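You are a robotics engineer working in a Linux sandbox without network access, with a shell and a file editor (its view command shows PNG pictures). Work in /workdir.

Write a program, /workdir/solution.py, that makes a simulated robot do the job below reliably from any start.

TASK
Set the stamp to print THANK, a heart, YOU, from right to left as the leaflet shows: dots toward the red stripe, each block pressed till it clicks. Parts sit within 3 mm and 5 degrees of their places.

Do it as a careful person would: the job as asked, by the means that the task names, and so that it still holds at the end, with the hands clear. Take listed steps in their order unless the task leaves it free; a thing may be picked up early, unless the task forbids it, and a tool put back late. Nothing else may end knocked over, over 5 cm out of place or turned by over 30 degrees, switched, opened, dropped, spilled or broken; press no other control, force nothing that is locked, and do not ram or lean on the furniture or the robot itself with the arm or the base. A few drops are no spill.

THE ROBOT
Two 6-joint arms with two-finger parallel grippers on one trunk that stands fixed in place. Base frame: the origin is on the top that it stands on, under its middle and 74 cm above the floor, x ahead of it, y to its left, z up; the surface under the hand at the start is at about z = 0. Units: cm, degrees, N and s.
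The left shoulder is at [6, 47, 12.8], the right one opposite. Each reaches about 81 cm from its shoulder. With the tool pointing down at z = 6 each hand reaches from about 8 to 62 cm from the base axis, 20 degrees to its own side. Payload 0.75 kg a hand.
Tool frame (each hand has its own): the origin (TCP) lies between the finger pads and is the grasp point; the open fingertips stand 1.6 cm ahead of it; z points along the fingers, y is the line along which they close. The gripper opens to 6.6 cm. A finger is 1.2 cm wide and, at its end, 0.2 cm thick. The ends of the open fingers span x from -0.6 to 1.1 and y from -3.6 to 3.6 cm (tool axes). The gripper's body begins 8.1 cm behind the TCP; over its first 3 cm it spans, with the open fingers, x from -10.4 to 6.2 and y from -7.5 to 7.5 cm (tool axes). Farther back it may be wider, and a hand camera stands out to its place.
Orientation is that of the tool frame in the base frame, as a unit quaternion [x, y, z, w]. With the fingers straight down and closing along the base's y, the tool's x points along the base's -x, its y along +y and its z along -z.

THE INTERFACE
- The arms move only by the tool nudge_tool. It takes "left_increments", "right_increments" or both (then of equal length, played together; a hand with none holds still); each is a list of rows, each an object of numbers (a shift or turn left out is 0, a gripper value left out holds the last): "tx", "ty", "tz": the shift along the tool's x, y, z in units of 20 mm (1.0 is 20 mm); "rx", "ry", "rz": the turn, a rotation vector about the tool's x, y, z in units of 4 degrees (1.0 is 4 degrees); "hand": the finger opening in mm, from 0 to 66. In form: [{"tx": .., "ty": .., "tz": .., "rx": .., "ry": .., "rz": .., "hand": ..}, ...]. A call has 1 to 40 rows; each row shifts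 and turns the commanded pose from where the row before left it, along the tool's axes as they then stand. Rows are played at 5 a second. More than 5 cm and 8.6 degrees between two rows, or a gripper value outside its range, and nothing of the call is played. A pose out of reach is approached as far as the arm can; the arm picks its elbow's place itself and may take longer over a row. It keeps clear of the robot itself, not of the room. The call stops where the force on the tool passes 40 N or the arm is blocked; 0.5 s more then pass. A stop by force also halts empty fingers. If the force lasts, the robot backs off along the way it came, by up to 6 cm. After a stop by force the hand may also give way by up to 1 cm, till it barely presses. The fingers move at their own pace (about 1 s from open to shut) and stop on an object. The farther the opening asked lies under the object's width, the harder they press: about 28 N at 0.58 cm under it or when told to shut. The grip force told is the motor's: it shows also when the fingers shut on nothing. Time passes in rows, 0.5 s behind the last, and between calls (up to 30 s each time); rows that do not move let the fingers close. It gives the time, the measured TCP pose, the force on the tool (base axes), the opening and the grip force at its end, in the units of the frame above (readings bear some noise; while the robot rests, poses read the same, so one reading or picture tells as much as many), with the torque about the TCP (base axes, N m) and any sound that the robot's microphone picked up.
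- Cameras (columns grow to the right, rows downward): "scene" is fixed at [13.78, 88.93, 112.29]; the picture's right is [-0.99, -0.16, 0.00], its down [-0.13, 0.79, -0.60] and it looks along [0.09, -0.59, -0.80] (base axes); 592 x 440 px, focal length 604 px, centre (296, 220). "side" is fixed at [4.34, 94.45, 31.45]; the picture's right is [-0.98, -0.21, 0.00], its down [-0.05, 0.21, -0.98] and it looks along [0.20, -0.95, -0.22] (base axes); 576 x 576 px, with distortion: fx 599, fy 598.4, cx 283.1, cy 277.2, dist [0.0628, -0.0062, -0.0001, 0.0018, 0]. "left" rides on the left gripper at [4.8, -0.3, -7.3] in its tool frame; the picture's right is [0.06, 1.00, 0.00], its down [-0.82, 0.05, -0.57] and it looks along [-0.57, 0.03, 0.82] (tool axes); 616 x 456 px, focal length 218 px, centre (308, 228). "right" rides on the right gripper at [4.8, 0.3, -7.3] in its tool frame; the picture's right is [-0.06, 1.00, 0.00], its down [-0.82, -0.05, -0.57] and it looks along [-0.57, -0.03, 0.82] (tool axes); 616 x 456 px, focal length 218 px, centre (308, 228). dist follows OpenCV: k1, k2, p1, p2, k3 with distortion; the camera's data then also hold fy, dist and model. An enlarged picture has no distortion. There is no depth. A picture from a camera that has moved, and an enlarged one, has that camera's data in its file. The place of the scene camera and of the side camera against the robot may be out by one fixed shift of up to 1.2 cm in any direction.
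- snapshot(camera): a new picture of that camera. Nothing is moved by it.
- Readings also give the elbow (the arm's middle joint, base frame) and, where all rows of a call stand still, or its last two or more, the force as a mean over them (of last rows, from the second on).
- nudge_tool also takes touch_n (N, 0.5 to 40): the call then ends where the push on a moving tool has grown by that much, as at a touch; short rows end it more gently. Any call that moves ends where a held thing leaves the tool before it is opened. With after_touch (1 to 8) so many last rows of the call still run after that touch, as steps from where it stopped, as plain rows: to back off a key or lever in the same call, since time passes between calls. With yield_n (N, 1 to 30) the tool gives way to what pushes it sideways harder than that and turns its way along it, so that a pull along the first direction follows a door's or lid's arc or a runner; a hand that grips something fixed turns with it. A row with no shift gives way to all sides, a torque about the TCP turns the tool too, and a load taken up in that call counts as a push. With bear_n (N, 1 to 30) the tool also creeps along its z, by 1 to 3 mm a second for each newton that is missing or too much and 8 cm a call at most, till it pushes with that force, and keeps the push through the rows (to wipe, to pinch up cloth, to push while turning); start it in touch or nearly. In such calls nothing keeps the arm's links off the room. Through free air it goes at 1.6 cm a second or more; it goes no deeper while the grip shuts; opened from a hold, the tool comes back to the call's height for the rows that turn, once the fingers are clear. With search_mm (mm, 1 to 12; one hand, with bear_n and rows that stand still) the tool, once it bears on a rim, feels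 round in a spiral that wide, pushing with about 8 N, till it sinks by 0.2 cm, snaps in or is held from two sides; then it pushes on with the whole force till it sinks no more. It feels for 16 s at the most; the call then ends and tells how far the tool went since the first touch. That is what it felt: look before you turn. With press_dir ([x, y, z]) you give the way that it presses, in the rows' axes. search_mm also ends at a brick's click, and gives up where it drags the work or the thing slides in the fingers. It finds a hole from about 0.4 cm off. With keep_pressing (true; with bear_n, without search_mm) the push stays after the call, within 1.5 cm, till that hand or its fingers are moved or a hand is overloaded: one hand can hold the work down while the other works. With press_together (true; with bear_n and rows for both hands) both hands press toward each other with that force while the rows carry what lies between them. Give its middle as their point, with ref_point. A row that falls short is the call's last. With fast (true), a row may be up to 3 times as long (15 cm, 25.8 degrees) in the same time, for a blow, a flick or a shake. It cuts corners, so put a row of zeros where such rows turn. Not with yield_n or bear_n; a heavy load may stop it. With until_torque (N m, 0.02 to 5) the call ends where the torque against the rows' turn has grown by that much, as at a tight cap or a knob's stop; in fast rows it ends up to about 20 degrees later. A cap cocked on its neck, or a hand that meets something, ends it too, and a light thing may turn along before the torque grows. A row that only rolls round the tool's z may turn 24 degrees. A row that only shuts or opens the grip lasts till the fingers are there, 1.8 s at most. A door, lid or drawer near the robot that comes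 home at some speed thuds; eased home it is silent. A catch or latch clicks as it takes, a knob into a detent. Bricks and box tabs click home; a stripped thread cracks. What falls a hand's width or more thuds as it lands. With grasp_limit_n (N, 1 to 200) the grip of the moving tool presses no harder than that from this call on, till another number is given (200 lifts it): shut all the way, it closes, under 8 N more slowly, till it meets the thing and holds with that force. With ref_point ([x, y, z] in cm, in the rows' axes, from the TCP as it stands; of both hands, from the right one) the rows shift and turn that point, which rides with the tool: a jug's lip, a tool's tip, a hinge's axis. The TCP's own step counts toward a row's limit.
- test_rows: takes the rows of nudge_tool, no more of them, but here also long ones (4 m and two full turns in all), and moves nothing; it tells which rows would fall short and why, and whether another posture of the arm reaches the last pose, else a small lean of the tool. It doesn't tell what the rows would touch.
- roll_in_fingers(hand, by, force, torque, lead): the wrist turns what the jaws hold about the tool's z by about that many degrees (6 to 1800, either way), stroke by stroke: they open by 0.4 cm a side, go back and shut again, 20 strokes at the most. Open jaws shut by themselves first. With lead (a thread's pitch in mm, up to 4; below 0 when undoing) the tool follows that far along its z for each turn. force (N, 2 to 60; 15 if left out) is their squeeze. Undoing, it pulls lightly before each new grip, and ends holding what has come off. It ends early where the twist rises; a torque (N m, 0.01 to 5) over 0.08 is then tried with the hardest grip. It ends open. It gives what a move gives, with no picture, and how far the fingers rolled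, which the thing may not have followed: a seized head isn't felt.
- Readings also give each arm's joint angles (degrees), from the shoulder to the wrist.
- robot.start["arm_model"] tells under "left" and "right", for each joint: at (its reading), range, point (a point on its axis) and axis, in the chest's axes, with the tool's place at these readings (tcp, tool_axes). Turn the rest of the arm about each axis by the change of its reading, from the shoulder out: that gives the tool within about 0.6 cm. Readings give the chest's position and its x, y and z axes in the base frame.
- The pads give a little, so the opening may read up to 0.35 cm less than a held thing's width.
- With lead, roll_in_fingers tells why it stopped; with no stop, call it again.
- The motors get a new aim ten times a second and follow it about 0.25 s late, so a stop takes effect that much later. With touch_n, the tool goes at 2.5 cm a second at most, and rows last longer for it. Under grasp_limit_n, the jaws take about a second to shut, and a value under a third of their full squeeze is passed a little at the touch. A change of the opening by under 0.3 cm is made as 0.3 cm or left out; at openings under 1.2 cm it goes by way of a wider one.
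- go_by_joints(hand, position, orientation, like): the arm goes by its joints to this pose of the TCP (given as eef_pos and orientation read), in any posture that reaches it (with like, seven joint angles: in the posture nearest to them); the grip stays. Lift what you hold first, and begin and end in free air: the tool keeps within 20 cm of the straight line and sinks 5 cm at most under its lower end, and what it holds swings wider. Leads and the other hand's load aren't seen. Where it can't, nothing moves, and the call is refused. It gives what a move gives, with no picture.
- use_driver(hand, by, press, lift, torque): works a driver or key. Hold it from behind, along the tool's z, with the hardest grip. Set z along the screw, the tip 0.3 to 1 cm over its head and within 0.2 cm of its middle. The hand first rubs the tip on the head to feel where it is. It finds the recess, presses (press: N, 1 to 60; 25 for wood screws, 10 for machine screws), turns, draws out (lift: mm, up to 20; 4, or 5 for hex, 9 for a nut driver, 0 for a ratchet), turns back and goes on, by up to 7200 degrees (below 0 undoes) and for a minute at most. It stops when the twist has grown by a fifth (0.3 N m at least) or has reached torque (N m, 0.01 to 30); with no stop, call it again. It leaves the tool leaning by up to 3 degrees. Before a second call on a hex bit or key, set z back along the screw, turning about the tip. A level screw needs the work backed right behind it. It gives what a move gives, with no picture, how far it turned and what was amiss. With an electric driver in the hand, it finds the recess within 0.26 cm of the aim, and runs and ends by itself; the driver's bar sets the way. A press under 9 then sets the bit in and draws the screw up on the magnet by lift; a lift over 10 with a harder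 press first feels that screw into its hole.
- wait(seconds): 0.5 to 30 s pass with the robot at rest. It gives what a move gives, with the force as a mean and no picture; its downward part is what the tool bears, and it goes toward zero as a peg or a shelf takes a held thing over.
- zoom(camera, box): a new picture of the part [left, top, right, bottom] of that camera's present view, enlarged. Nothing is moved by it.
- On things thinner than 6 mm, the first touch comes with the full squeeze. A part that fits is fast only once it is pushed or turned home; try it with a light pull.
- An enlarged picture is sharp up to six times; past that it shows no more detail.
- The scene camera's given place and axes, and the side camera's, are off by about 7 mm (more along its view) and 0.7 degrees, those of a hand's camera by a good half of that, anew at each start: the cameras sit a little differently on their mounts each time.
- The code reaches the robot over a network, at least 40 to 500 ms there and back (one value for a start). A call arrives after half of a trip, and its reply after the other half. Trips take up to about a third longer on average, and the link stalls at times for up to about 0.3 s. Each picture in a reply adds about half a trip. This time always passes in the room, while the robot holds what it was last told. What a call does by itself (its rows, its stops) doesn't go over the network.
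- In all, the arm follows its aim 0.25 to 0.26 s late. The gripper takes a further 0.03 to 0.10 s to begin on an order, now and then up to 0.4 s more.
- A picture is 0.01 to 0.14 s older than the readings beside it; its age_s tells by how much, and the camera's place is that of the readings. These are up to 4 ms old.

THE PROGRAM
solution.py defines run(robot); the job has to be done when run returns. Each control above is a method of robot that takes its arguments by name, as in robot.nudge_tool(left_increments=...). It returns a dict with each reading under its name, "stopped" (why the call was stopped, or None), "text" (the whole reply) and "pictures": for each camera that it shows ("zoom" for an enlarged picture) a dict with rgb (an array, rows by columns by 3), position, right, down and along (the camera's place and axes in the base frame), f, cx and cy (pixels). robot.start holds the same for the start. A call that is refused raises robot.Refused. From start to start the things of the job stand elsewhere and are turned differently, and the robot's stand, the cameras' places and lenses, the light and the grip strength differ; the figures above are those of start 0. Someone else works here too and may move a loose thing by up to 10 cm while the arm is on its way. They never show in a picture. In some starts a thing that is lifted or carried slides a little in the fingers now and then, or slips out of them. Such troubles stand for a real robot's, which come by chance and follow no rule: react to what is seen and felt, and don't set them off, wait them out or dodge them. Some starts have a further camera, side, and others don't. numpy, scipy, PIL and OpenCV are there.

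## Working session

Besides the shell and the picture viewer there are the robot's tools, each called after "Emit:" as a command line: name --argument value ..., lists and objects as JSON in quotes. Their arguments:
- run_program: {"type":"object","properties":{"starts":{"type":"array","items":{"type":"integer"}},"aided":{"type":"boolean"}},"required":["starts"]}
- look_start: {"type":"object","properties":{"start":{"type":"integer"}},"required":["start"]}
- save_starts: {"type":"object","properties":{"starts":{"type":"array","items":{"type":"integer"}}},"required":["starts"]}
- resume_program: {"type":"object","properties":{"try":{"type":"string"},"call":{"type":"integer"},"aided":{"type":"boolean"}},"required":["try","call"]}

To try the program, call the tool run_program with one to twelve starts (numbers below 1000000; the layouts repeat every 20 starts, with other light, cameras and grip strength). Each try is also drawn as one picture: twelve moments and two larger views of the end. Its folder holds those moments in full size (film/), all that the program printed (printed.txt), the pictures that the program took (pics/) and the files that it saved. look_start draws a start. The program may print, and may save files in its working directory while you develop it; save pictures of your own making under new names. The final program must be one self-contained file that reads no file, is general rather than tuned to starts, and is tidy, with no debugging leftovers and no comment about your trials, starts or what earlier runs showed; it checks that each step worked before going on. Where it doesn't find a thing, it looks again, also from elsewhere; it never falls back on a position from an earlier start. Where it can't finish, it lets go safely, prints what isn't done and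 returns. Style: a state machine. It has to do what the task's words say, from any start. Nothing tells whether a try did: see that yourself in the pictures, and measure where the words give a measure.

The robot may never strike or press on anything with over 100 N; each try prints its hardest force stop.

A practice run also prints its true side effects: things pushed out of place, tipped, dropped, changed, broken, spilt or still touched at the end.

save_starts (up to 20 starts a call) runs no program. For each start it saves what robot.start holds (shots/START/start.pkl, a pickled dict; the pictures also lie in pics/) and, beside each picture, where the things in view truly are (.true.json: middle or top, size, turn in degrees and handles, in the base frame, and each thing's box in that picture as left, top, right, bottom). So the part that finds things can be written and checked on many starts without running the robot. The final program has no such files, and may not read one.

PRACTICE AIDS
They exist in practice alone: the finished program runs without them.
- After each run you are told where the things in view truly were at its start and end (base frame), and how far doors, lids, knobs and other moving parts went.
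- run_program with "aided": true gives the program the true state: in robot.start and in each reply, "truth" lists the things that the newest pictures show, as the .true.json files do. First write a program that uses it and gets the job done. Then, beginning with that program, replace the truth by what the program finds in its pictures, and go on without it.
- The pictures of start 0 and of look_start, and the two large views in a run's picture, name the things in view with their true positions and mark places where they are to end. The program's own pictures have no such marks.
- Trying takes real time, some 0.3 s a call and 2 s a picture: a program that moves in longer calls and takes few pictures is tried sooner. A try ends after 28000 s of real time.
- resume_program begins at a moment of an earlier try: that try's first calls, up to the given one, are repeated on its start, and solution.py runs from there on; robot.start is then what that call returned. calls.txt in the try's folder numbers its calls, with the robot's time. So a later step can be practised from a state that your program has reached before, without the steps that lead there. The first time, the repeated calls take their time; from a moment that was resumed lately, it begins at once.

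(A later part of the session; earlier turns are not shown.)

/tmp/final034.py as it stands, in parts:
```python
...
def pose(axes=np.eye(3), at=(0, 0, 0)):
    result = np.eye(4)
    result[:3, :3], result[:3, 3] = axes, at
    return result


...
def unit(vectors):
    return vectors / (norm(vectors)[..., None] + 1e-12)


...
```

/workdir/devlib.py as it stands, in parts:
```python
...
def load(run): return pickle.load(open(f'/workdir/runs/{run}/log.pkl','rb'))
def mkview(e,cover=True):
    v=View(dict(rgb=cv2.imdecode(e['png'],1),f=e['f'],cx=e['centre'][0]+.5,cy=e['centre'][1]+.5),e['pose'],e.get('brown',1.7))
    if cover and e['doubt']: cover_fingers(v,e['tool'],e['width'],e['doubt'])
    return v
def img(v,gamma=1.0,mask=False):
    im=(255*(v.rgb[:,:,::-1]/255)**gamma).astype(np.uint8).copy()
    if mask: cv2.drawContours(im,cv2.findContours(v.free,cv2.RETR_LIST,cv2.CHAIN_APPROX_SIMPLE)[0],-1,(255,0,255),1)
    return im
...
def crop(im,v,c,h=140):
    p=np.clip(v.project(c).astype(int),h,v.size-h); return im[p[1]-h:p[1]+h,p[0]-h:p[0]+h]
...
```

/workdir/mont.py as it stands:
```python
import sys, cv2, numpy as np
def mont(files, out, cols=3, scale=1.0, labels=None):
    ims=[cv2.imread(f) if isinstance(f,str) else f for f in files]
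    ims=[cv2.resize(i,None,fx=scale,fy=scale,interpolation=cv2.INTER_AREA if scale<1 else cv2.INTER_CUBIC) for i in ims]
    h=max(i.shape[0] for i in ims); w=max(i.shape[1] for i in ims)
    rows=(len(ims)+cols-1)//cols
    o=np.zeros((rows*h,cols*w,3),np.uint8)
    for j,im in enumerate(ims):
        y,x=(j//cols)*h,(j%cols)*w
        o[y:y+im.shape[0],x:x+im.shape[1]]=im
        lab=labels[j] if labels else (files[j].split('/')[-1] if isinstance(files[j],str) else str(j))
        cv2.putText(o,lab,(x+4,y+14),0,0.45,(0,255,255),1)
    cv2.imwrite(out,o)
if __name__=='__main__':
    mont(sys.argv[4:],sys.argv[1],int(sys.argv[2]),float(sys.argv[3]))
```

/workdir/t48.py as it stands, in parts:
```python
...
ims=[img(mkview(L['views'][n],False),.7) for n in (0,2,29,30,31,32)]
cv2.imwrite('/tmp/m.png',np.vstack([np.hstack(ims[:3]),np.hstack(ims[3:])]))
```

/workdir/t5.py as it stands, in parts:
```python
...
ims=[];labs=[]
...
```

```bash
cd /workdir && sed -n 52,193p src/20_blocks.py; cat > t49.py <<'E'
from devlib import *
L=load('036_start144'); ims=[]
for n in (38,39,46,48,63,65,67,71):
    e=L['views'][n]; v=mkview(e); im=img(v)
    T=pose(np.column_stack([Z,np.cross(unit(np.array([.98,.18,0])),Z),unit(np.array([.98,.18,0]))]),(8.3,-31.68,.9))
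    c=crop(im,v,T[:3,3],130).copy(); cv2.putText(c,str(n),(4,18),0,.6,(0,255,255),1); ims.append(c)
cv2.imwrite('/tmp/m.png',np.vstack([np.hstack(ims[:4]),np.hstack(ims[4:])]))
E
python3 t49.py
```

```text
        along, distance, count = unit(at - view.eye), norm(at - view.eye), int(span * scale)
        right = unit(np.cross(view.pose[:3, 1], along))
        axes = np.column_stack([right, np.cross(along, right), along])
        pixels = view.project(at + (np.indices((count, count)).T - (count - 1) / 2) / scale @ axes[:, :2].T)
        rgb = view.sample(pixels, blurred(view.rgb, 0.4 * view.f / distance / scale))
        super().__init__({"rgb": rgb, "f": scale * distance, "cx": count / 2, "cy": count / 2}, pose(axes, view.eye))
        self.free = view.shows(pixels).astype(np.uint8)
        field, colour = edge_field(rgb, self.free), blurred(beige(rgb, view.brown) | (self.free == 0), 1)
        layers = ([blurred(field, sigma) * (0.6 + sigma), colour, self.free] for sigma in (2, 0.8))
        self.coarse, self.fine = (np.dstack(maps).astype(np.float32) for maps in layers)

    def scores(self, maps, axes, middles):
        """How well a block in each of these poses would explain the edges and colours."""
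        facing = np.einsum("ni,nij->nj", self.eye - middles, axes) @ FACES.T - np.tile(BLOCK, 2)
        facing = np.maximum(facing / norm(self.eye - middles)[:, None], 0)
        sides = facing[:, (SEAMS @ FACES.T).argmax(2)]
        points = np.vstack([SEAM_POINTS.reshape(-1, 3), FACE_POINTS.reshape(-1, 3)])
        pixels = self.project(points @ axes.transpose(0, 2, 1) + middles[:, None])
        values = self.sample(pixels, maps)
        seams, faces = values[:, :36].reshape(-1, 12, 3, 4).mean(2), values[:, 36:].reshape(-1, 6, 4, 4).mean(2)
        runs = (pixels[:, 2:36:3] - pixels[:, :36:3]) @ np.array([1, 1j]) + 1e-6
        matches = -((seams[..., 0] - 1j * seams[..., 1]) * (runs / np.abs(runs)) ** 2).real
        weights = np.abs(runs) * np.where(sides.min(2) > 0, np.minimum(3 * sides.min(2), 0.7), sides.max(2) > 0)
        edges = (weights * matches).sum(1) / (weights * (0.3 + 0.7 * seams[..., 3])).sum(1)
        return edges * (facing * faces[..., 2]).sum(1) / facing.sum(1)

    def climb(self, axes, middles, depth_step, tilt_cost):
        """The best (score, pose) that random steps from the best of these poses lead to."""
        rng, scores = np.random.default_rng(0), self.scores(self.coarse, axes, middles)
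        for spread in (1, 1, 1, 0.8, 0.6, 0.45, 0.3, 0.2):
            order = np.argsort(-scores)[:int(3 + 12 * spread)]
            picks = np.r_[order, rng.choice(order, 300)]
            moves = rng.normal(size=(len(picks), 6)) * spread * (np.arange(len(picks)) >= len(order))[:, None]
            axes = Rotation.from_rotvec(moves[:, :3] * (4, 4, 6) * DEG).as_matrix() @ axes[picks]
            middles = middles[picks] + moves[:, 3:] * (0.12, 0.12, depth_step) @ self.pose[:3, :3].T
            maps = self.coarse if spread > 0.7 else self.fine
            scores = self.scores(maps, axes, middles) * (1 - tilt_cost * tilt_of(axes))
        return scores.max(), pose(axes[scores.argmax()], middles[scores.argmax()])


def tilt_of(frame):
    """How far a block is from resting flat on one of its faces."""
    return np.arccos(np.minimum(np.abs(frame[..., 2, :3]).max(-1), 1))


def half_height(frame):
    return np.abs(frame[2, :3]) @ BLOCK


def guess_blocks(view, near, radius, floor, leans=(0 * Z,)):
    """Likely poses of a block within the radius of a point, as (score, pose), the best first.

    floor(points) tells the height that a block would rest on; leans are the tilts to start from.
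    """
    patch, steps = Patch(view, near, 2 * radius + 7), np.arange(-radius, radius + 0.01, 0.33)
    spots = near + np.array([(x, y, 0) for x, y in product(steps, steps) if np.hypot(x, y) <= radius])
    guesses = []
    for stance, lean in product(STANCES, leans):
        around = np.mean([floor(spots + 2 * norm(lean) * way) for way in (X, -X, Y, -Y)], 0)
        spots[:, 2] = half_height(stance) + around + 0.4 * norm(lean)
        turned = np.array([turn(lean) @ turn(yaw * Z) @ stance for yaw in np.arange(0, 180, 12) * DEG])
        guesses.append(patch.climb(np.repeat(turned, len(spots), 0), np.tile(spots, (len(turned), 1)), 0.0, 0.3))
    return sorted(guesses, key=lambda guess: -guess[0])


def fit_block(view, guess, boxes=(), trust=(6 * DEG, 6 * DEG, 0.3), slack=0.15):
    scale = view.f / norm(guess[:3, 3] - view.eye)
    reaches = [max(2, round(share * slack * scale)) for share in (1, 0.6, 0.4, 0.3)]
    return fit_edges(view, guess, block_outline, reaches, 0.08, boxes, trust)


def deepened(view, fit, boxes):
    """The fit, or a better one farther from the camera: a shadow beside a block makes it look larger."""
    ray = unit(fit.pose[:3, 3] - view.eye)
    others = (fit_block(view, shift(*depth * ray) @ fit.pose, boxes, slack=0.12) for depth in (0.35, 0.7))
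    best = max(others, key=lambda other: other.share)
    return best if best.share > fit.share + 0.05 and best.count > fit.count else fit


def squared(frame, axis):
    """The pose turned so that the nearest of its axes lies along this one."""
    nearest = frame[:3, np.abs(axis @ frame[:3, :3]).argmax()]
    lean = np.cross(nearest * np.sign(nearest @ axis), axis)
    return pose(turn(unit(lean) * np.arcsin(norm(lean))) @ frame[:3, :3], frame[:3, 3])


def rested(view, fit, boxes):
    """A fitted pose laid flat, if it is nearly so and the picture agrees."""
    if tilt_of(fit.pose) > 11 * DEG:
        return fit.pose
    flat = fit_block(view, squared(fit.pose, Z), boxes, trust=(0.3 * DEG, 6 * DEG, 0.3))
    return squared(flat.pose, Z) if flat.share > fit.share - 0.2 or tilt_of(fit.pose) < 5 * DEG else fit.pose


def is_pocket(view, frame, floor):
    """Whether what fits like a block on the holder has the colour of the holder's empty pockets."""
    pixels = view.project(carry(frame, BLOCK * list(product(np.linspace(-0.7, 0.7, 5), repeat=3))))
    red, green, _ = (view.sample(pixels, blurred(view.rgb, 1)) + 3).T
    return floor(frame[:3, 3]) > BOARD_TOP and np.median(red / green) > 0.885 * view.brown


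def locate_block(view, near, floor, boxes, expected=(), radius=1.7):
    """The exact pose of the resting block that a close picture shows near a point, or None."""
    patch = Patch(view, near, 10)
    likely = [patch.climb(frame[None, :3, :3], frame[None, :3, 3], 0.1, 0.3) for frame in expected]
    likely = [(score + 0.05, frame) for score, frame in likely]
    best, best_merit = None, 0.0
    for leans in (SLIGHT_LEANS, STEEP_LEANS):
        for score, guess in guess_blocks(view, near, radius, floor, leans)[:6] + likely:
            fit = fit_block(view, guess, boxes)
            merit = fit.share + score - 0.3 * tilt_of(fit.pose) - 0.2 * gap(fit.pose, guess)[0]
            plausible = score > 0.35 and fit.share > max(0.58, 1.16 - score) and fit.count > 70
            if plausible and merit > best_merit and not is_pocket(view, fit.pose, floor):
                best, best_merit = fit, merit
        if best_merit > 1.3:
            break
    return None if best is None else rested(view, deepened(view, best, boxes), boxes)


def track_block(view, guess, boxes):
    """The exact pose of a resting block that is near the guessed one, or None."""
    rng = np.random.default_rng(0)
    axes = Rotation.from_rotvec(rng.normal(size=(3000, 3)) * 7 * DEG).as_matrix() @ guess[:3, :3]
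    score, frame = Patch(view, guess[:3, 3], 9).climb(axes, guess[:3, 3] + rng.normal(size=(3000, 3)) * 0.3, 0.12, 0.0)
    fits = [fit_block(view, start, boxes, slack=0.12) for start in (guess, frame, pose(guess[:3, :3], frame[:3, 3]))]
    fit = deepened(view, max(fits, key=lambda fit: fit.share + fit.count / 500 - gap(fit.pose, guess)[1]), boxes)
    return rested(view, fit, boxes) if score > 0.35 and fit.share > 0.6 and fit.count > 60 else None


def overflow(view, frame):
    """The share of a band round a block's outline that still has the block's colour."""
    masks = []
    for grow in (-0.15, 0.04, 0.2):
        outline = cv2.convexHull(view.project(carry(frame, CORNERS * (BLOCK + grow))).astype(np.int32))
        masks.append(cv2.fillConvexPoly(np.zeros(view.free.shape, np.uint8), outline, 1))
    if not masks[0].any():
        return 1.0
    own = np.median(view.rgb[masks[0] > 0][::20], axis=0)
    band = np.log((view.rgb[masks[2] > masks[1]] + 5) / (own + 5))
    return ((np.ptp(band, axis=1) < 0.1) & (np.abs(band[:, 0]) < 0.35)).sum() / (len(band) + 1)
```

View /tmp/m.png

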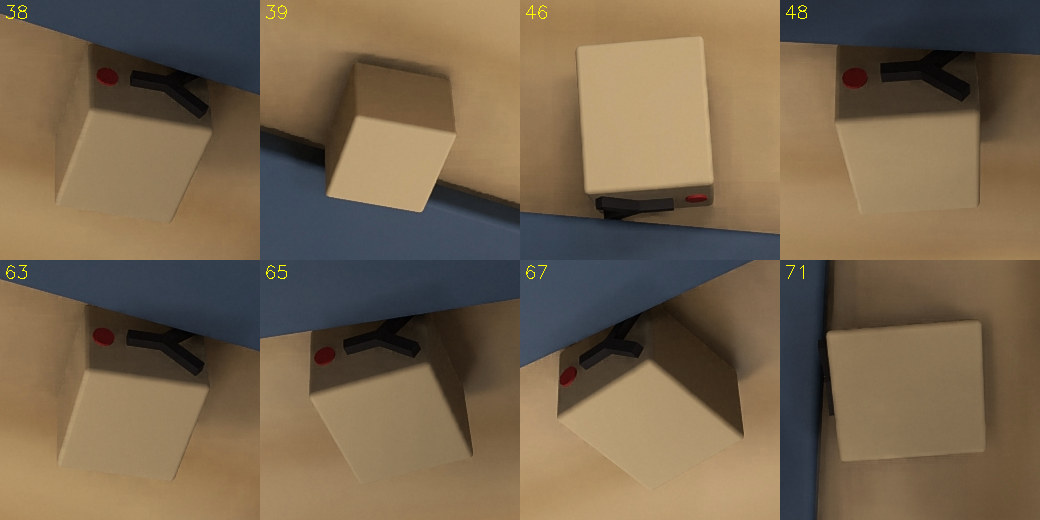

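```bash
cd /workdir && cp /tmp/final034.py solution.py && cp /tmp/final034.py /workdir/final034_backup.txt && wc -l solution.py src/*.py && diff -r src /tmp/src034 && echo same; ls
```

```text
  1967 solution.py
   341 src/10_core.py
   344 src/20_blocks.py
   447 src/30_arm.py
   101 src/40_plan.py
   755 src/50_job.py
    83 src/dev.py
  4038 total
same
body.py
build.py
cal005.pkl
calls.py
devlib.py
e1.py
e2.py
e3.py
ed.py
final034_backup.txt
fits005.pkl
inject.py
inject2.py
lg.sh
lint.py
mkset.py
mont.py
moved.py
pics
runs
shots
show.py
solution.py
src
start0
steps.py
summ.sh
t1.py
t10.py
t11.py
t12.py
t13.py
t14.py
t15.py
t16.py
t17.py
t18.py
t19.py
t2.py
t20.py
t21.py
t22.py
t23.py
t24.py
t25.py
t26.py
t27.py
t28.py
t29.py
t3.py
t30.py
t31.py
t32.py
t33.py
t34.py
t35.py
t36.py
t37.py
t38.py
t39.py
t4.out
t4.py
t40.py
t41.py
t42.py
t43.py
t44.py
t45.py
t46.py
t47.py
t48.py
t49.py
t5.py
t6.py
t7.py
t8.py
t9.py
v
v0.py
x1.py
x10.py
x2.py
x3.py
x4.py
x5.py
x6.py
x7.py
x8.py
x9.py
xlib.py
```

```bash
cd /workdir && cat src/20_blocks.py
```

```text
# ---------------------------------------------------------------- finding blocks

ROUNDING = 0.08
CORNERS = np.array(list(product((-1, 1), repeat=3)))
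FACES = np.vstack([np.eye(3), -np.eye(3)])
SEAMS = np.array([(a, b) for a, b in combinations(FACES, 2) if a @ b == 0])  # each edge, by its two faces
SEAM_POINTS = BLOCK * (SEAMS.sum(1)[:, None] + np.cross(SEAMS[:, 0], SEAMS[:, 1])[:, None] * [[-0.6], [0], [0.6]])
FACE_POINTS = BLOCK * np.array([[face + 0.75 * (a * np.roll(face, 1) + b * np.roll(face, 2))
                                 for a, b in product((-1, 1), repeat=2)] for face in FACES])
STANCES = (np.eye(3), turn(np.pi / 2 * Y), turn(np.pi / 2 * X))
SLIGHT_LEANS = [18 * DEG * axis for axis in (0 * Z, X, -X, Y, -Y)]
STEEP_LEANS = [38 * DEG * heading(way) for way in np.arange(0, 360, 45) * DEG]


def block_outline(eye, _reach):
    """The edges of a block that an eye sees, which is given in the block's axes."""
    edges = []
    for a, b in SEAMS:
        along, middle = np.cross(a, b), (a + b) * (BLOCK - ROUNDING)
        facing = sorted(unit(eye - face * BLOCK) @ face for face in (a, b))
        if facing[1] > 0 and not 0 < facing[0] < 0.15:
            out = unit(a + b if facing[0] > 0 else np.cross(along, eye - middle))
            out *= np.sign(out @ (a + b))
            middle, half = middle + ROUNDING * out, along * (BLOCK - 0.15)
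            edges.append(Edge(middle - half, middle + half, out, ANY_CHANGE))
    return edges


def edge_field(rgb, free):
    """The sharp edges of a picture, faint or strong alike, as vectors at twice their normal's angle."""
    logs = np.log(blurred(rgb, 0.7) + 12)
    layers = np.dstack([logs.mean(2), 1.2 * (logs[..., 0] - logs[..., 2])])
    field = ((np.gradient(layers, axis=1) + 1j * np.gradient(layers, axis=0)) ** 2).sum(2)
    size = np.sqrt(np.abs(field))
    ridge = np.maximum(size - blurred(size, 2), 0)
    field *= ridge / (0.7 * cv2.dilate(ridge, np.ones((3, 3))) + 0.3 * ridge + 0.006) / (size ** 2 + 1e-9)
    return np.dstack([field.real, field.imag]) * cv2.erode(free.astype(np.uint8), np.ones((5, 5)))[..., None]


def beige(rgb, brown):
    red, green, blue = np.moveaxis(blurred(rgb, 0.7) + 3, 2, 0)
    lit = red > 0.22 * np.percentile(red, 98)
    return lit & (red > 1.02 * blue) & (red < 0.93 * brown * green) & (green > 0.98 * blue)


class Patch(View):
    """The part of a view round a point, seen straight on and made ready to score block poses."""

    def __init__(self, view, at, span, scale=12):
        along, distance, count = unit(at - view.eye), norm(at - view.eye), int(span * scale)
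        right = unit(np.cross(view.pose[:3, 1], along))
        axes = np.column_stack([right, np.cross(along, right), along])
        pixels = view.project(at + (np.indices((count, count)).T - (count - 1) / 2) / scale @ axes[:, :2].T)
        rgb = view.sample(pixels, blurred(view.rgb, 0.4 * view.f / distance / scale))
        super().__init__({"rgb": rgb, "f": scale * distance, "cx": count / 2, "cy": count / 2}, pose(axes, view.eye))
        self.free = view.shows(pixels).astype(np.uint8)
        field, colour = edge_field(rgb, self.free), blurred(beige(rgb, view.brown) | (self.free == 0), 1)
        layers = ([blurred(field, sigma) * (0.6 + sigma), colour, self.free] for sigma in (2, 0.8))
        self.coarse, self.fine = (np.dstack(maps).astype(np.float32) for maps in layers)

    def scores(self, maps, axes, middles):
        """How well a block in each of these poses would explain the edges and colours."""
        facing = np.einsum("ni,nij->nj", self.eye - middles, axes) @ FACES.T - np.tile(BLOCK, 2)
        facing = np.maximum(facing / norm(self.eye - middles)[:, None], 0)
        sides = facing[:, (SEAMS @ FACES.T).argmax(2)]
        points = np.vstack([SEAM_POINTS.reshape(-1, 3), FACE_POINTS.reshape(-1, 3)])
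        pixels = self.project(points @ axes.transpose(0, 2, 1) + middles[:, None])
        values = self.sample(pixels, maps)
        seams, faces = values[:, :36].reshape(-1, 12, 3, 4).mean(2), values[:, 36:].reshape(-1, 6, 4, 4).mean(2)
        runs = (pixels[:, 2:36:3] - pixels[:, :36:3]) @ np.array([1, 1j]) + 1e-6
        matches = -((seams[..., 0] - 1j * seams[..., 1]) * (runs / np.abs(runs)) ** 2).real
        weights = np.abs(runs) * np.where(sides.min(2) > 0, np.minimum(3 * sides.min(2), 0.7), sides.max(2) > 0)
        edges = (weights * matches).sum(1) / (weights * (0.3 + 0.7 * seams[..., 3])).sum(1)
        return edges * (facing * faces[..., 2]).sum(1) / facing.sum(1)

    def climb(self, axes, middles, depth_step, tilt_cost):
        """The best (score, pose) that random steps from the best of these poses lead to."""
        rng, scores = np.random.default_rng(0), self.scores(self.coarse, axes, middles)
        for spread in (1, 1, 1, 0.8, 0.6, 0.45, 0.3, 0.2):
            order = np.argsort(-scores)[:int(3 + 12 * spread)]
            picks = np.r_[order, rng.choice(order, 300)]
            moves = rng.normal(size=(len(picks), 6)) * spread * (np.arange(len(picks)) >= len(order))[:, None]
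            axes = Rotation.from_rotvec(moves[:, :3] * (4, 4, 6) * DEG).as_matrix() @ axes[picks]
            middles = middles[picks] + moves[:, 3:] * (0.12, 0.12, depth_step) @ self.pose[:3, :3].T
            maps = self.coarse if spread > 0.7 else self.fine
            scores = self.scores(maps, axes, middles) * (1 - tilt_cost * tilt_of(axes))
        return scores.max(), pose(axes[scores.argmax()], middles[scores.argmax()])


def tilt_of(frame):
    """How far a block is from resting flat on one of its faces."""
    return np.arccos(np.minimum(np.abs(frame[..., 2, :3]).max(-1), 1))


def half_height(frame):
    return np.abs(frame[2, :3]) @ BLOCK


def guess_blocks(view, near, radius, floor, leans=(0 * Z,)):
    """Likely poses of a block within the radius of a point, as (score, pose), the best first.

    floor(points) tells the height that a block would rest on; leans are the tilts to start from.
    """
    patch, steps = Patch(view, near, 2 * radius + 7), np.arange(-radius, radius + 0.01, 0.33)
    spots = near + np.array([(x, y, 0) for x, y in product(steps, steps) if np.hypot(x, y) <= radius])
    guesses = []
    for stance, lean in product(STANCES, leans):
        around = np.mean([floor(spots + 2 * norm(lean) * way) for way in (X, -X, Y, -Y)], 0)
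        spots[:, 2] = half_height(stance) + around + 0.4 * norm(lean)
        turned = np.array([turn(lean) @ turn(yaw * Z) @ stance for yaw in np.arange(0, 180, 12) * DEG])
        guesses.append(patch.climb(np.repeat(turned, len(spots), 0), np.tile(spots, (len(turned), 1)), 0.0, 0.3))
    return sorted(guesses, key=lambda guess: -guess[0])


def fit_block(view, guess, boxes=(), trust=(6 * DEG, 6 * DEG, 0.3), slack=0.15):
    scale = view.f / norm(guess[:3, 3] - view.eye)
    reaches = [max(2, round(share * slack * scale)) for share in (1, 0.6, 0.4, 0.3)]
    return fit_edges(view, guess, block_outline, reaches, 0.08, boxes, trust)


def deepened(view, fit, boxes):
    """The fit, or a better one farther from the camera: a shadow beside a block makes it look larger."""
    ray = unit(fit.pose[:3, 3] - view.eye)
    others = (fit_block(view, shift(*depth * ray) @ fit.pose, boxes, slack=0.12) for depth in (0.35, 0.7))
    best = max(others, key=lambda other: other.share)
    return best if best.share > fit.share + 0.05 and best.count > fit.count else fit


def squared(frame, axis):
    """The pose turned so that the nearest of its axes lies along this one."""
    nearest = frame[:3, np.abs(axis @ frame[:3, :3]).argmax()]
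    lean = np.cross(nearest * np.sign(nearest @ axis), axis)
    return pose(turn(unit(lean) * np.arcsin(norm(lean))) @ frame[:3, :3], frame[:3, 3])


def rested(view, fit, boxes):
    """A fitted pose laid flat, if it is nearly so and the picture agrees."""
    if tilt_of(fit.pose) > 11 * DEG:
        return fit.pose
    flat = fit_block(view, squared(fit.pose, Z), boxes, trust=(0.3 * DEG, 6 * DEG, 0.3))
    return squared(flat.pose, Z) if flat.share > fit.share - 0.2 or tilt_of(fit.pose) < 5 * DEG else fit.pose


def is_pocket(view, frame, floor):
    """Whether what fits like a block on the holder has the colour of the holder's empty pockets."""
    pixels = view.project(carry(frame, BLOCK * list(product(np.linspace(-0.7, 0.7, 5), repeat=3))))
    red, green, _ = (view.sample(pixels, blurred(view.rgb, 1)) + 3).T
    return floor(frame[:3, 3]) > BOARD_TOP and np.median(red / green) > 0.885 * view.brown


def locate_block(view, near, floor, boxes, expected=(), radius=1.7):
    """The exact pose of the resting block that a close picture shows near a point, or None."""
    patch = Patch(view, near, 10)
    likely = [patch.climb(frame[None, :3, :3], frame[None, :3, 3], 0.1, 0.3) for frame in expected]
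    likely = [(score + 0.05, frame) for score, frame in likely]
    best, best_merit = None, 0.0
    for leans in (SLIGHT_LEANS, STEEP_LEANS):
        for score, guess in guess_blocks(view, near, radius, floor, leans)[:6] + likely:
            fit = fit_block(view, guess, boxes)
            merit = fit.share + score - 0.3 * tilt_of(fit.pose) - 0.2 * gap(fit.pose, guess)[0]
            plausible = score > 0.35 and fit.share > max(0.58, 1.16 - score) and fit.count > 70
            if plausible and merit > best_merit and not is_pocket(view, fit.pose, floor):
                best, best_merit = fit, merit
        if best_merit > 1.3:
            break
    return None if best is None else rested(view, deepened(view, best, boxes), boxes)


def track_block(view, guess, boxes):
    """The exact pose of a resting block that is near the guessed one, or None."""
    rng = np.random.default_rng(0)
    axes = Rotation.from_rotvec(rng.normal(size=(3000, 3)) * 7 * DEG).as_matrix() @ guess[:3, :3]
    score, frame = Patch(view, guess[:3, 3], 9).climb(axes, guess[:3, 3] + rng.normal(size=(3000, 3)) * 0.3, 0.12, 0.0)
    fits = [fit_block(view, start, boxes, slack=0.12) for start in (guess, frame, pose(guess[:3, :3], frame[:3, 3]))]
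    fit = deepened(view, max(fits, key=lambda fit: fit.share + fit.count / 500 - gap(fit.pose, guess)[1]), boxes)
    return rested(view, fit, boxes) if score > 0.35 and fit.share > 0.6 and fit.count > 60 else None


def overflow(view, frame):
    """The share of a band round a block's outline that still has the block's colour."""
    masks = []
    for grow in (-0.15, 0.04, 0.2):
        outline = cv2.convexHull(view.project(carry(frame, CORNERS * (BLOCK + grow))).astype(np.int32))
        masks.append(cv2.fillConvexPoly(np.zeros(view.free.shape, np.uint8), outline, 1))
    if not masks[0].any():
        return 1.0
    own = np.median(view.rgb[masks[0] > 0][::20], axis=0)
    band = np.log((view.rgb[masks[2] > masks[1]] + 5) / (own + 5))
    return ((np.ptp(band, axis=1) < 0.1) & (np.abs(band[:, 0]) < 0.35)).sum() / (len(band) + 1)


def find_held(view, tool, held, boxes):
    """The pose, in the tool's axes, of a block that may have slid or turned between the fingers, or None."""
    def best(starts):
        fits = (fit_block(view, start, boxes, slack=0.1) for start in starts)
        return max(((fit.share + min(fit.count, 200) / 500 - 1.5 * overflow(view, fit.pose)
                     - 0.3 * gap(fit.pose, tool @ held)[1], fit) for fit in fits), key=lambda pair: pair[0])

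    def far_starts():
        patch = Patch(view, carry(tool, held[:3, 3]), 8, scale=20)
        middles = carry(tool, held[:3, 3] + list(product(np.arange(-1.2, 1.21, 0.06), [0], np.arange(-1.5, 1.21, 0.1))))
        for angle in np.arange(-60, 61, 6) * DEG:
            axes = tool[:3, :3] @ turn(angle * Y) @ held[:3, :3]
            middle = middles[patch.scores(patch.fine, np.tile(axes, (len(middles), 1, 1)), middles).argmax()]
            yield from (pose(axes, middle + nearer * unit(view.eye - middle)) for nearer in (0, 0.15, 0.3))

    view.free[:] = 1  # the fingers hide nothing that lies between them
    held = shift(y=-held[1, 3]) @ squared(held, Y)
    slides = product((0, -0.08, 0.08), (0, -0.13, 0.13, 0.26, 0.4, 0.55))
    merit, fit = best(tool @ shift(x, 0, z) @ held for x, z in slides)
    if merit < 1.05:
        far_merit, far_fit = best(far_starts())
        fit = far_fit if far_merit > merit + 0.05 else fit
    found = inverse(tool) @ fit.pose
    dbg('      held fit', fit.share, fit.count, merit)
    return found if fit.share > 0.62 and fit.count > 80 and abs(found[1, 3]) < 0.3 else None


def overlaps(frame, boxes):
    """Whether a block in this pose would reach well into one of the boxes."""
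    core = carry(frame, np.vstack([CORNERS, FACES]) * (BLOCK - 0.5))
    return any(box_distance(core, *box).min() < 0 for box in boxes)


def like(frame, model):
    """The same block pose, with its axes named as nearly as possible like the model's."""
    flips = [np.diag([*signs, 1.0]) for signs in ((1, 1, 1), (1, -1, -1), (-1, 1, -1), (-1, -1, 1))]
    return min((frame @ flip for flip in flips), key=lambda option: gap(option, model)[1])


def find_board(views, holder, step=0.25):
    """The blue board round the holder as a box (pose, half sizes), from all the views together."""
    flat = step * (np.indices((560, 360)).T - (280, 180))
    points = carry(holder, np.dstack([flat, np.full(flat.shape[:2], BOARD_TOP - HOLDER_TOP)]))
    votes = np.zeros(flat.shape[:2])
    for view in views:
        pixels = view.project(points)
        red, _, blue = np.moveaxis(view.sample(pixels, blurred(view.rgb, 1)), 2, 0)
        steep = view.shows(pixels) * np.maximum(unit(view.eye - points)[..., 2] - 0.4, 0)
        votes += steep * np.where(blue > 1.1 * red + 6, 1.0, np.where(red > 60, -1.0, 0.0))
    blue = cv2.morphologyEx((votes > 0).astype(np.uint8), cv2.MORPH_OPEN, np.ones((9, 9)))
    _, labels, stats, _ = cv2.connectedComponentsWithStats(blue)
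    if len(stats) < 2 or stats[1:, 4].max() * step ** 2 < 500:
        return None
    cells = flat[labels == 1 + stats[1:, 4].argmax()].astype(np.float32)
    angle = ((cv2.minAreaRect(cells)[2] + 45) % 90 - 45) * DEG
    low, high = np.percentile(cells @ turn(angle * Z)[:2, :2], (2, 98), axis=0)
    middle = holder @ pose(turn(angle * Z)) @ shift(*(low + high) / 2, BOARD_TOP / 2 - HOLDER_TOP)
    return middle, np.r_[(high - low) / 2 / 0.96, BOARD_TOP / 2]


def spot_blocks(view, region, floor, step=0.12):
    """The rough poses of the blocks in a wide picture, as (score, pose); region(points) tells where to look."""
    spread = int(1.1 * view.eye[2] / step)
    flat = step * (np.indices((2 * spread, 2 * spread)).T - spread) + view.eye[:2]
    points = np.dstack([flat, np.full(flat.shape[:2], 2.0)])
    pixels = view.project(points)
    rgb = view.sample(pixels, blurred(view.rgb, 0.4 * view.f / view.eye[2] * step))
    wood = cv2.dilate(beige(rgb, view.brown).astype(np.uint8), np.ones((5, 5)))
    field = edge_field(rgb, view.shows(pixels)) * wood[..., None]
    corners = blurred(norm(field), 1.2 / step) - norm(blurred(field, 1.2 / step))
    peaks = np.argwhere((corners == cv2.dilate(corners, np.ones((13, 13)))) & (corners > 0.035))
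    seeds = points[tuple(peaks.T)]
    seeds = seeds[region(seeds) & view.shows(view.project(seeds))]
    guesses = [guess_blocks(view, seed, 1.7, floor)[0] for seed in seeds]
    found = []
    for score, frame in sorted(guesses, key=lambda guess: -guess[0]):
        if score > 0.36 and all(gap(frame, other)[0] > 1.9 for _, other in found):
            found.append((score, frame))
    return found


# ---------------------------------------------------------------- reading letters

# The raised strokes, mirrored as type is, on a grid from -1 to 1 each way.
STROKES = {
    "T": [[(-1, 1), (1, 1)], [(0, 1), (0, -1)]],
    "H": [[(-1, -1), (-1, 1)], [(1, -1), (1, 1)], [(-1, 0), (1, 0)]],
    "A": [[(-1, -1), (0, 1), (1, -1)], [(-0.6, -0.35), (0.6, -0.35)]],
    "N": [[(1, -1), (1, 1), (-1, -1), (-1, 1)]],
    "K": [[(1, -1), (1, 1)], [(-1, 1), (1, -0.15)], [(0.4, 0.2), (-1, -1)]],
    "heart": [[(0, -0.9), (-1.1, 0.2), (-1, 0.7), (-0.55, 0.85), (0, 0.6),
               (0.55, 0.85), (1, 0.7), (1.1, 0.2), (0, -0.9)]],
    "Y": [[(-1, 1), (0, 0), (1, 1)], [(0, 0), (0, -1)]],
    "O": [[(np.cos(angle), np.sin(angle)) for angle in np.arange(13) * 30 * DEG]],
    "U": [[(-1, 1), (-1, -0.45), (-0.65, -0.9), (0, -1.03), (0.65, -0.9), (1, -0.45), (1, 1)]],
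    "E": [[(-1, 1), (1, 1), (1, -1), (-1, -1)], [(-0.55, 0), (1, 0)]],
    "L": [[(1, 1), (1, -1), (-1, -1)]],
    "V": [[(-1, 1), (0, -1), (1, 1)]],
}
FACE_STEP, FACE_MIDDLE = 0.03, np.array([28, 38])


def letter_picture(letter, eye):
    """Where a raised letter hides its block's end from an eye, which is given in the block's axes."""
    picture = np.zeros(2 * FACE_MIDDLE[::-1] + 1, np.uint8)
    for stroke, height in product(STROKES[letter], np.linspace(0, RELIEF, 6)):
        points = np.array(stroke) * (0.53, 0.61) + (0, 0.26) - height * eye[:2] / (eye[2] - BLOCK[2])
        line = [np.round(8 * (points / FACE_STEP + FACE_MIDDLE)).astype(np.int32)]
        cv2.polylines(picture, line, False, 1, 6, shift=3)
        if letter == "heart":
            cv2.fillPoly(picture, line, 1, shift=3)
    return blurred(picture, 1)


def face_picture(view, frame):
    """The colours of a block's +z end, against its own light parts, and the share of it in view."""
    flat = FACE_STEP * (np.indices(2 * FACE_MIDDLE + 1).T - FACE_MIDDLE)
    pixels = view.project(carry(frame, np.dstack([flat, np.full(flat.shape[:2], BLOCK[2])])))
    rgb = blurred(view.sample(pixels), 0.8) + 3
    return rgb / np.percentile(rgb[4:-4, 4:-4], 80, axis=(0, 1)), view.shows(pixels).mean()


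Reading = namedtuple("Reading", "pose letter")


def read_block(view, frame):
    """What a picture tells of a block: its pose with z out of the letter's end, and the letter.

    The letter is None if only the blank end shows or the strokes are unclear. If the picture
    tells nothing of either end, None is returned.
    """
    if carry(inverse(frame), view.eye)[2] < 0:
        frame = frame @ pose(turn(np.pi * X))
    if unit(carry(inverse(frame), view.eye) - BLOCK[2] * Z)[2] < 0.25:
        return None
    colours, share = face_picture(view, frame)
    inner = colours[5:-5, 5:-5]
    red = blurred(inner[..., 0] > 1.6 * inner[..., 1], 4)
    if share < 0.9:
        return None
    if red.max() < 0.3:
        blank = (inner[..., 0] < 0.55).mean() < 0.03
        return Reading(frame @ pose(turn(np.pi * X)), None) if blank else None
    if red.argmax() > red.size / 2:
        frame, colours = frame @ pose(turn(np.pi * Z)), colours[::-1, ::-1]
    dark = np.clip((0.8 - colours[12:-3, 3:-3, 0]) / 0.3, 0, 1).astype(np.float32)
    eye = carry(inverse(frame), view.eye)
    matches = sorted((cv2.matchTemplate(letter_picture(letter, eye)[9:], dark, cv2.TM_CCOEFF_NORMED).max(), letter)
                     for letter in STROKES)
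    (second, _), (best, letter) = matches[-2:]
    return Reading(frame, letter if best > 0.75 and 1 - second > 1.8 * (1 - best) else None)
```

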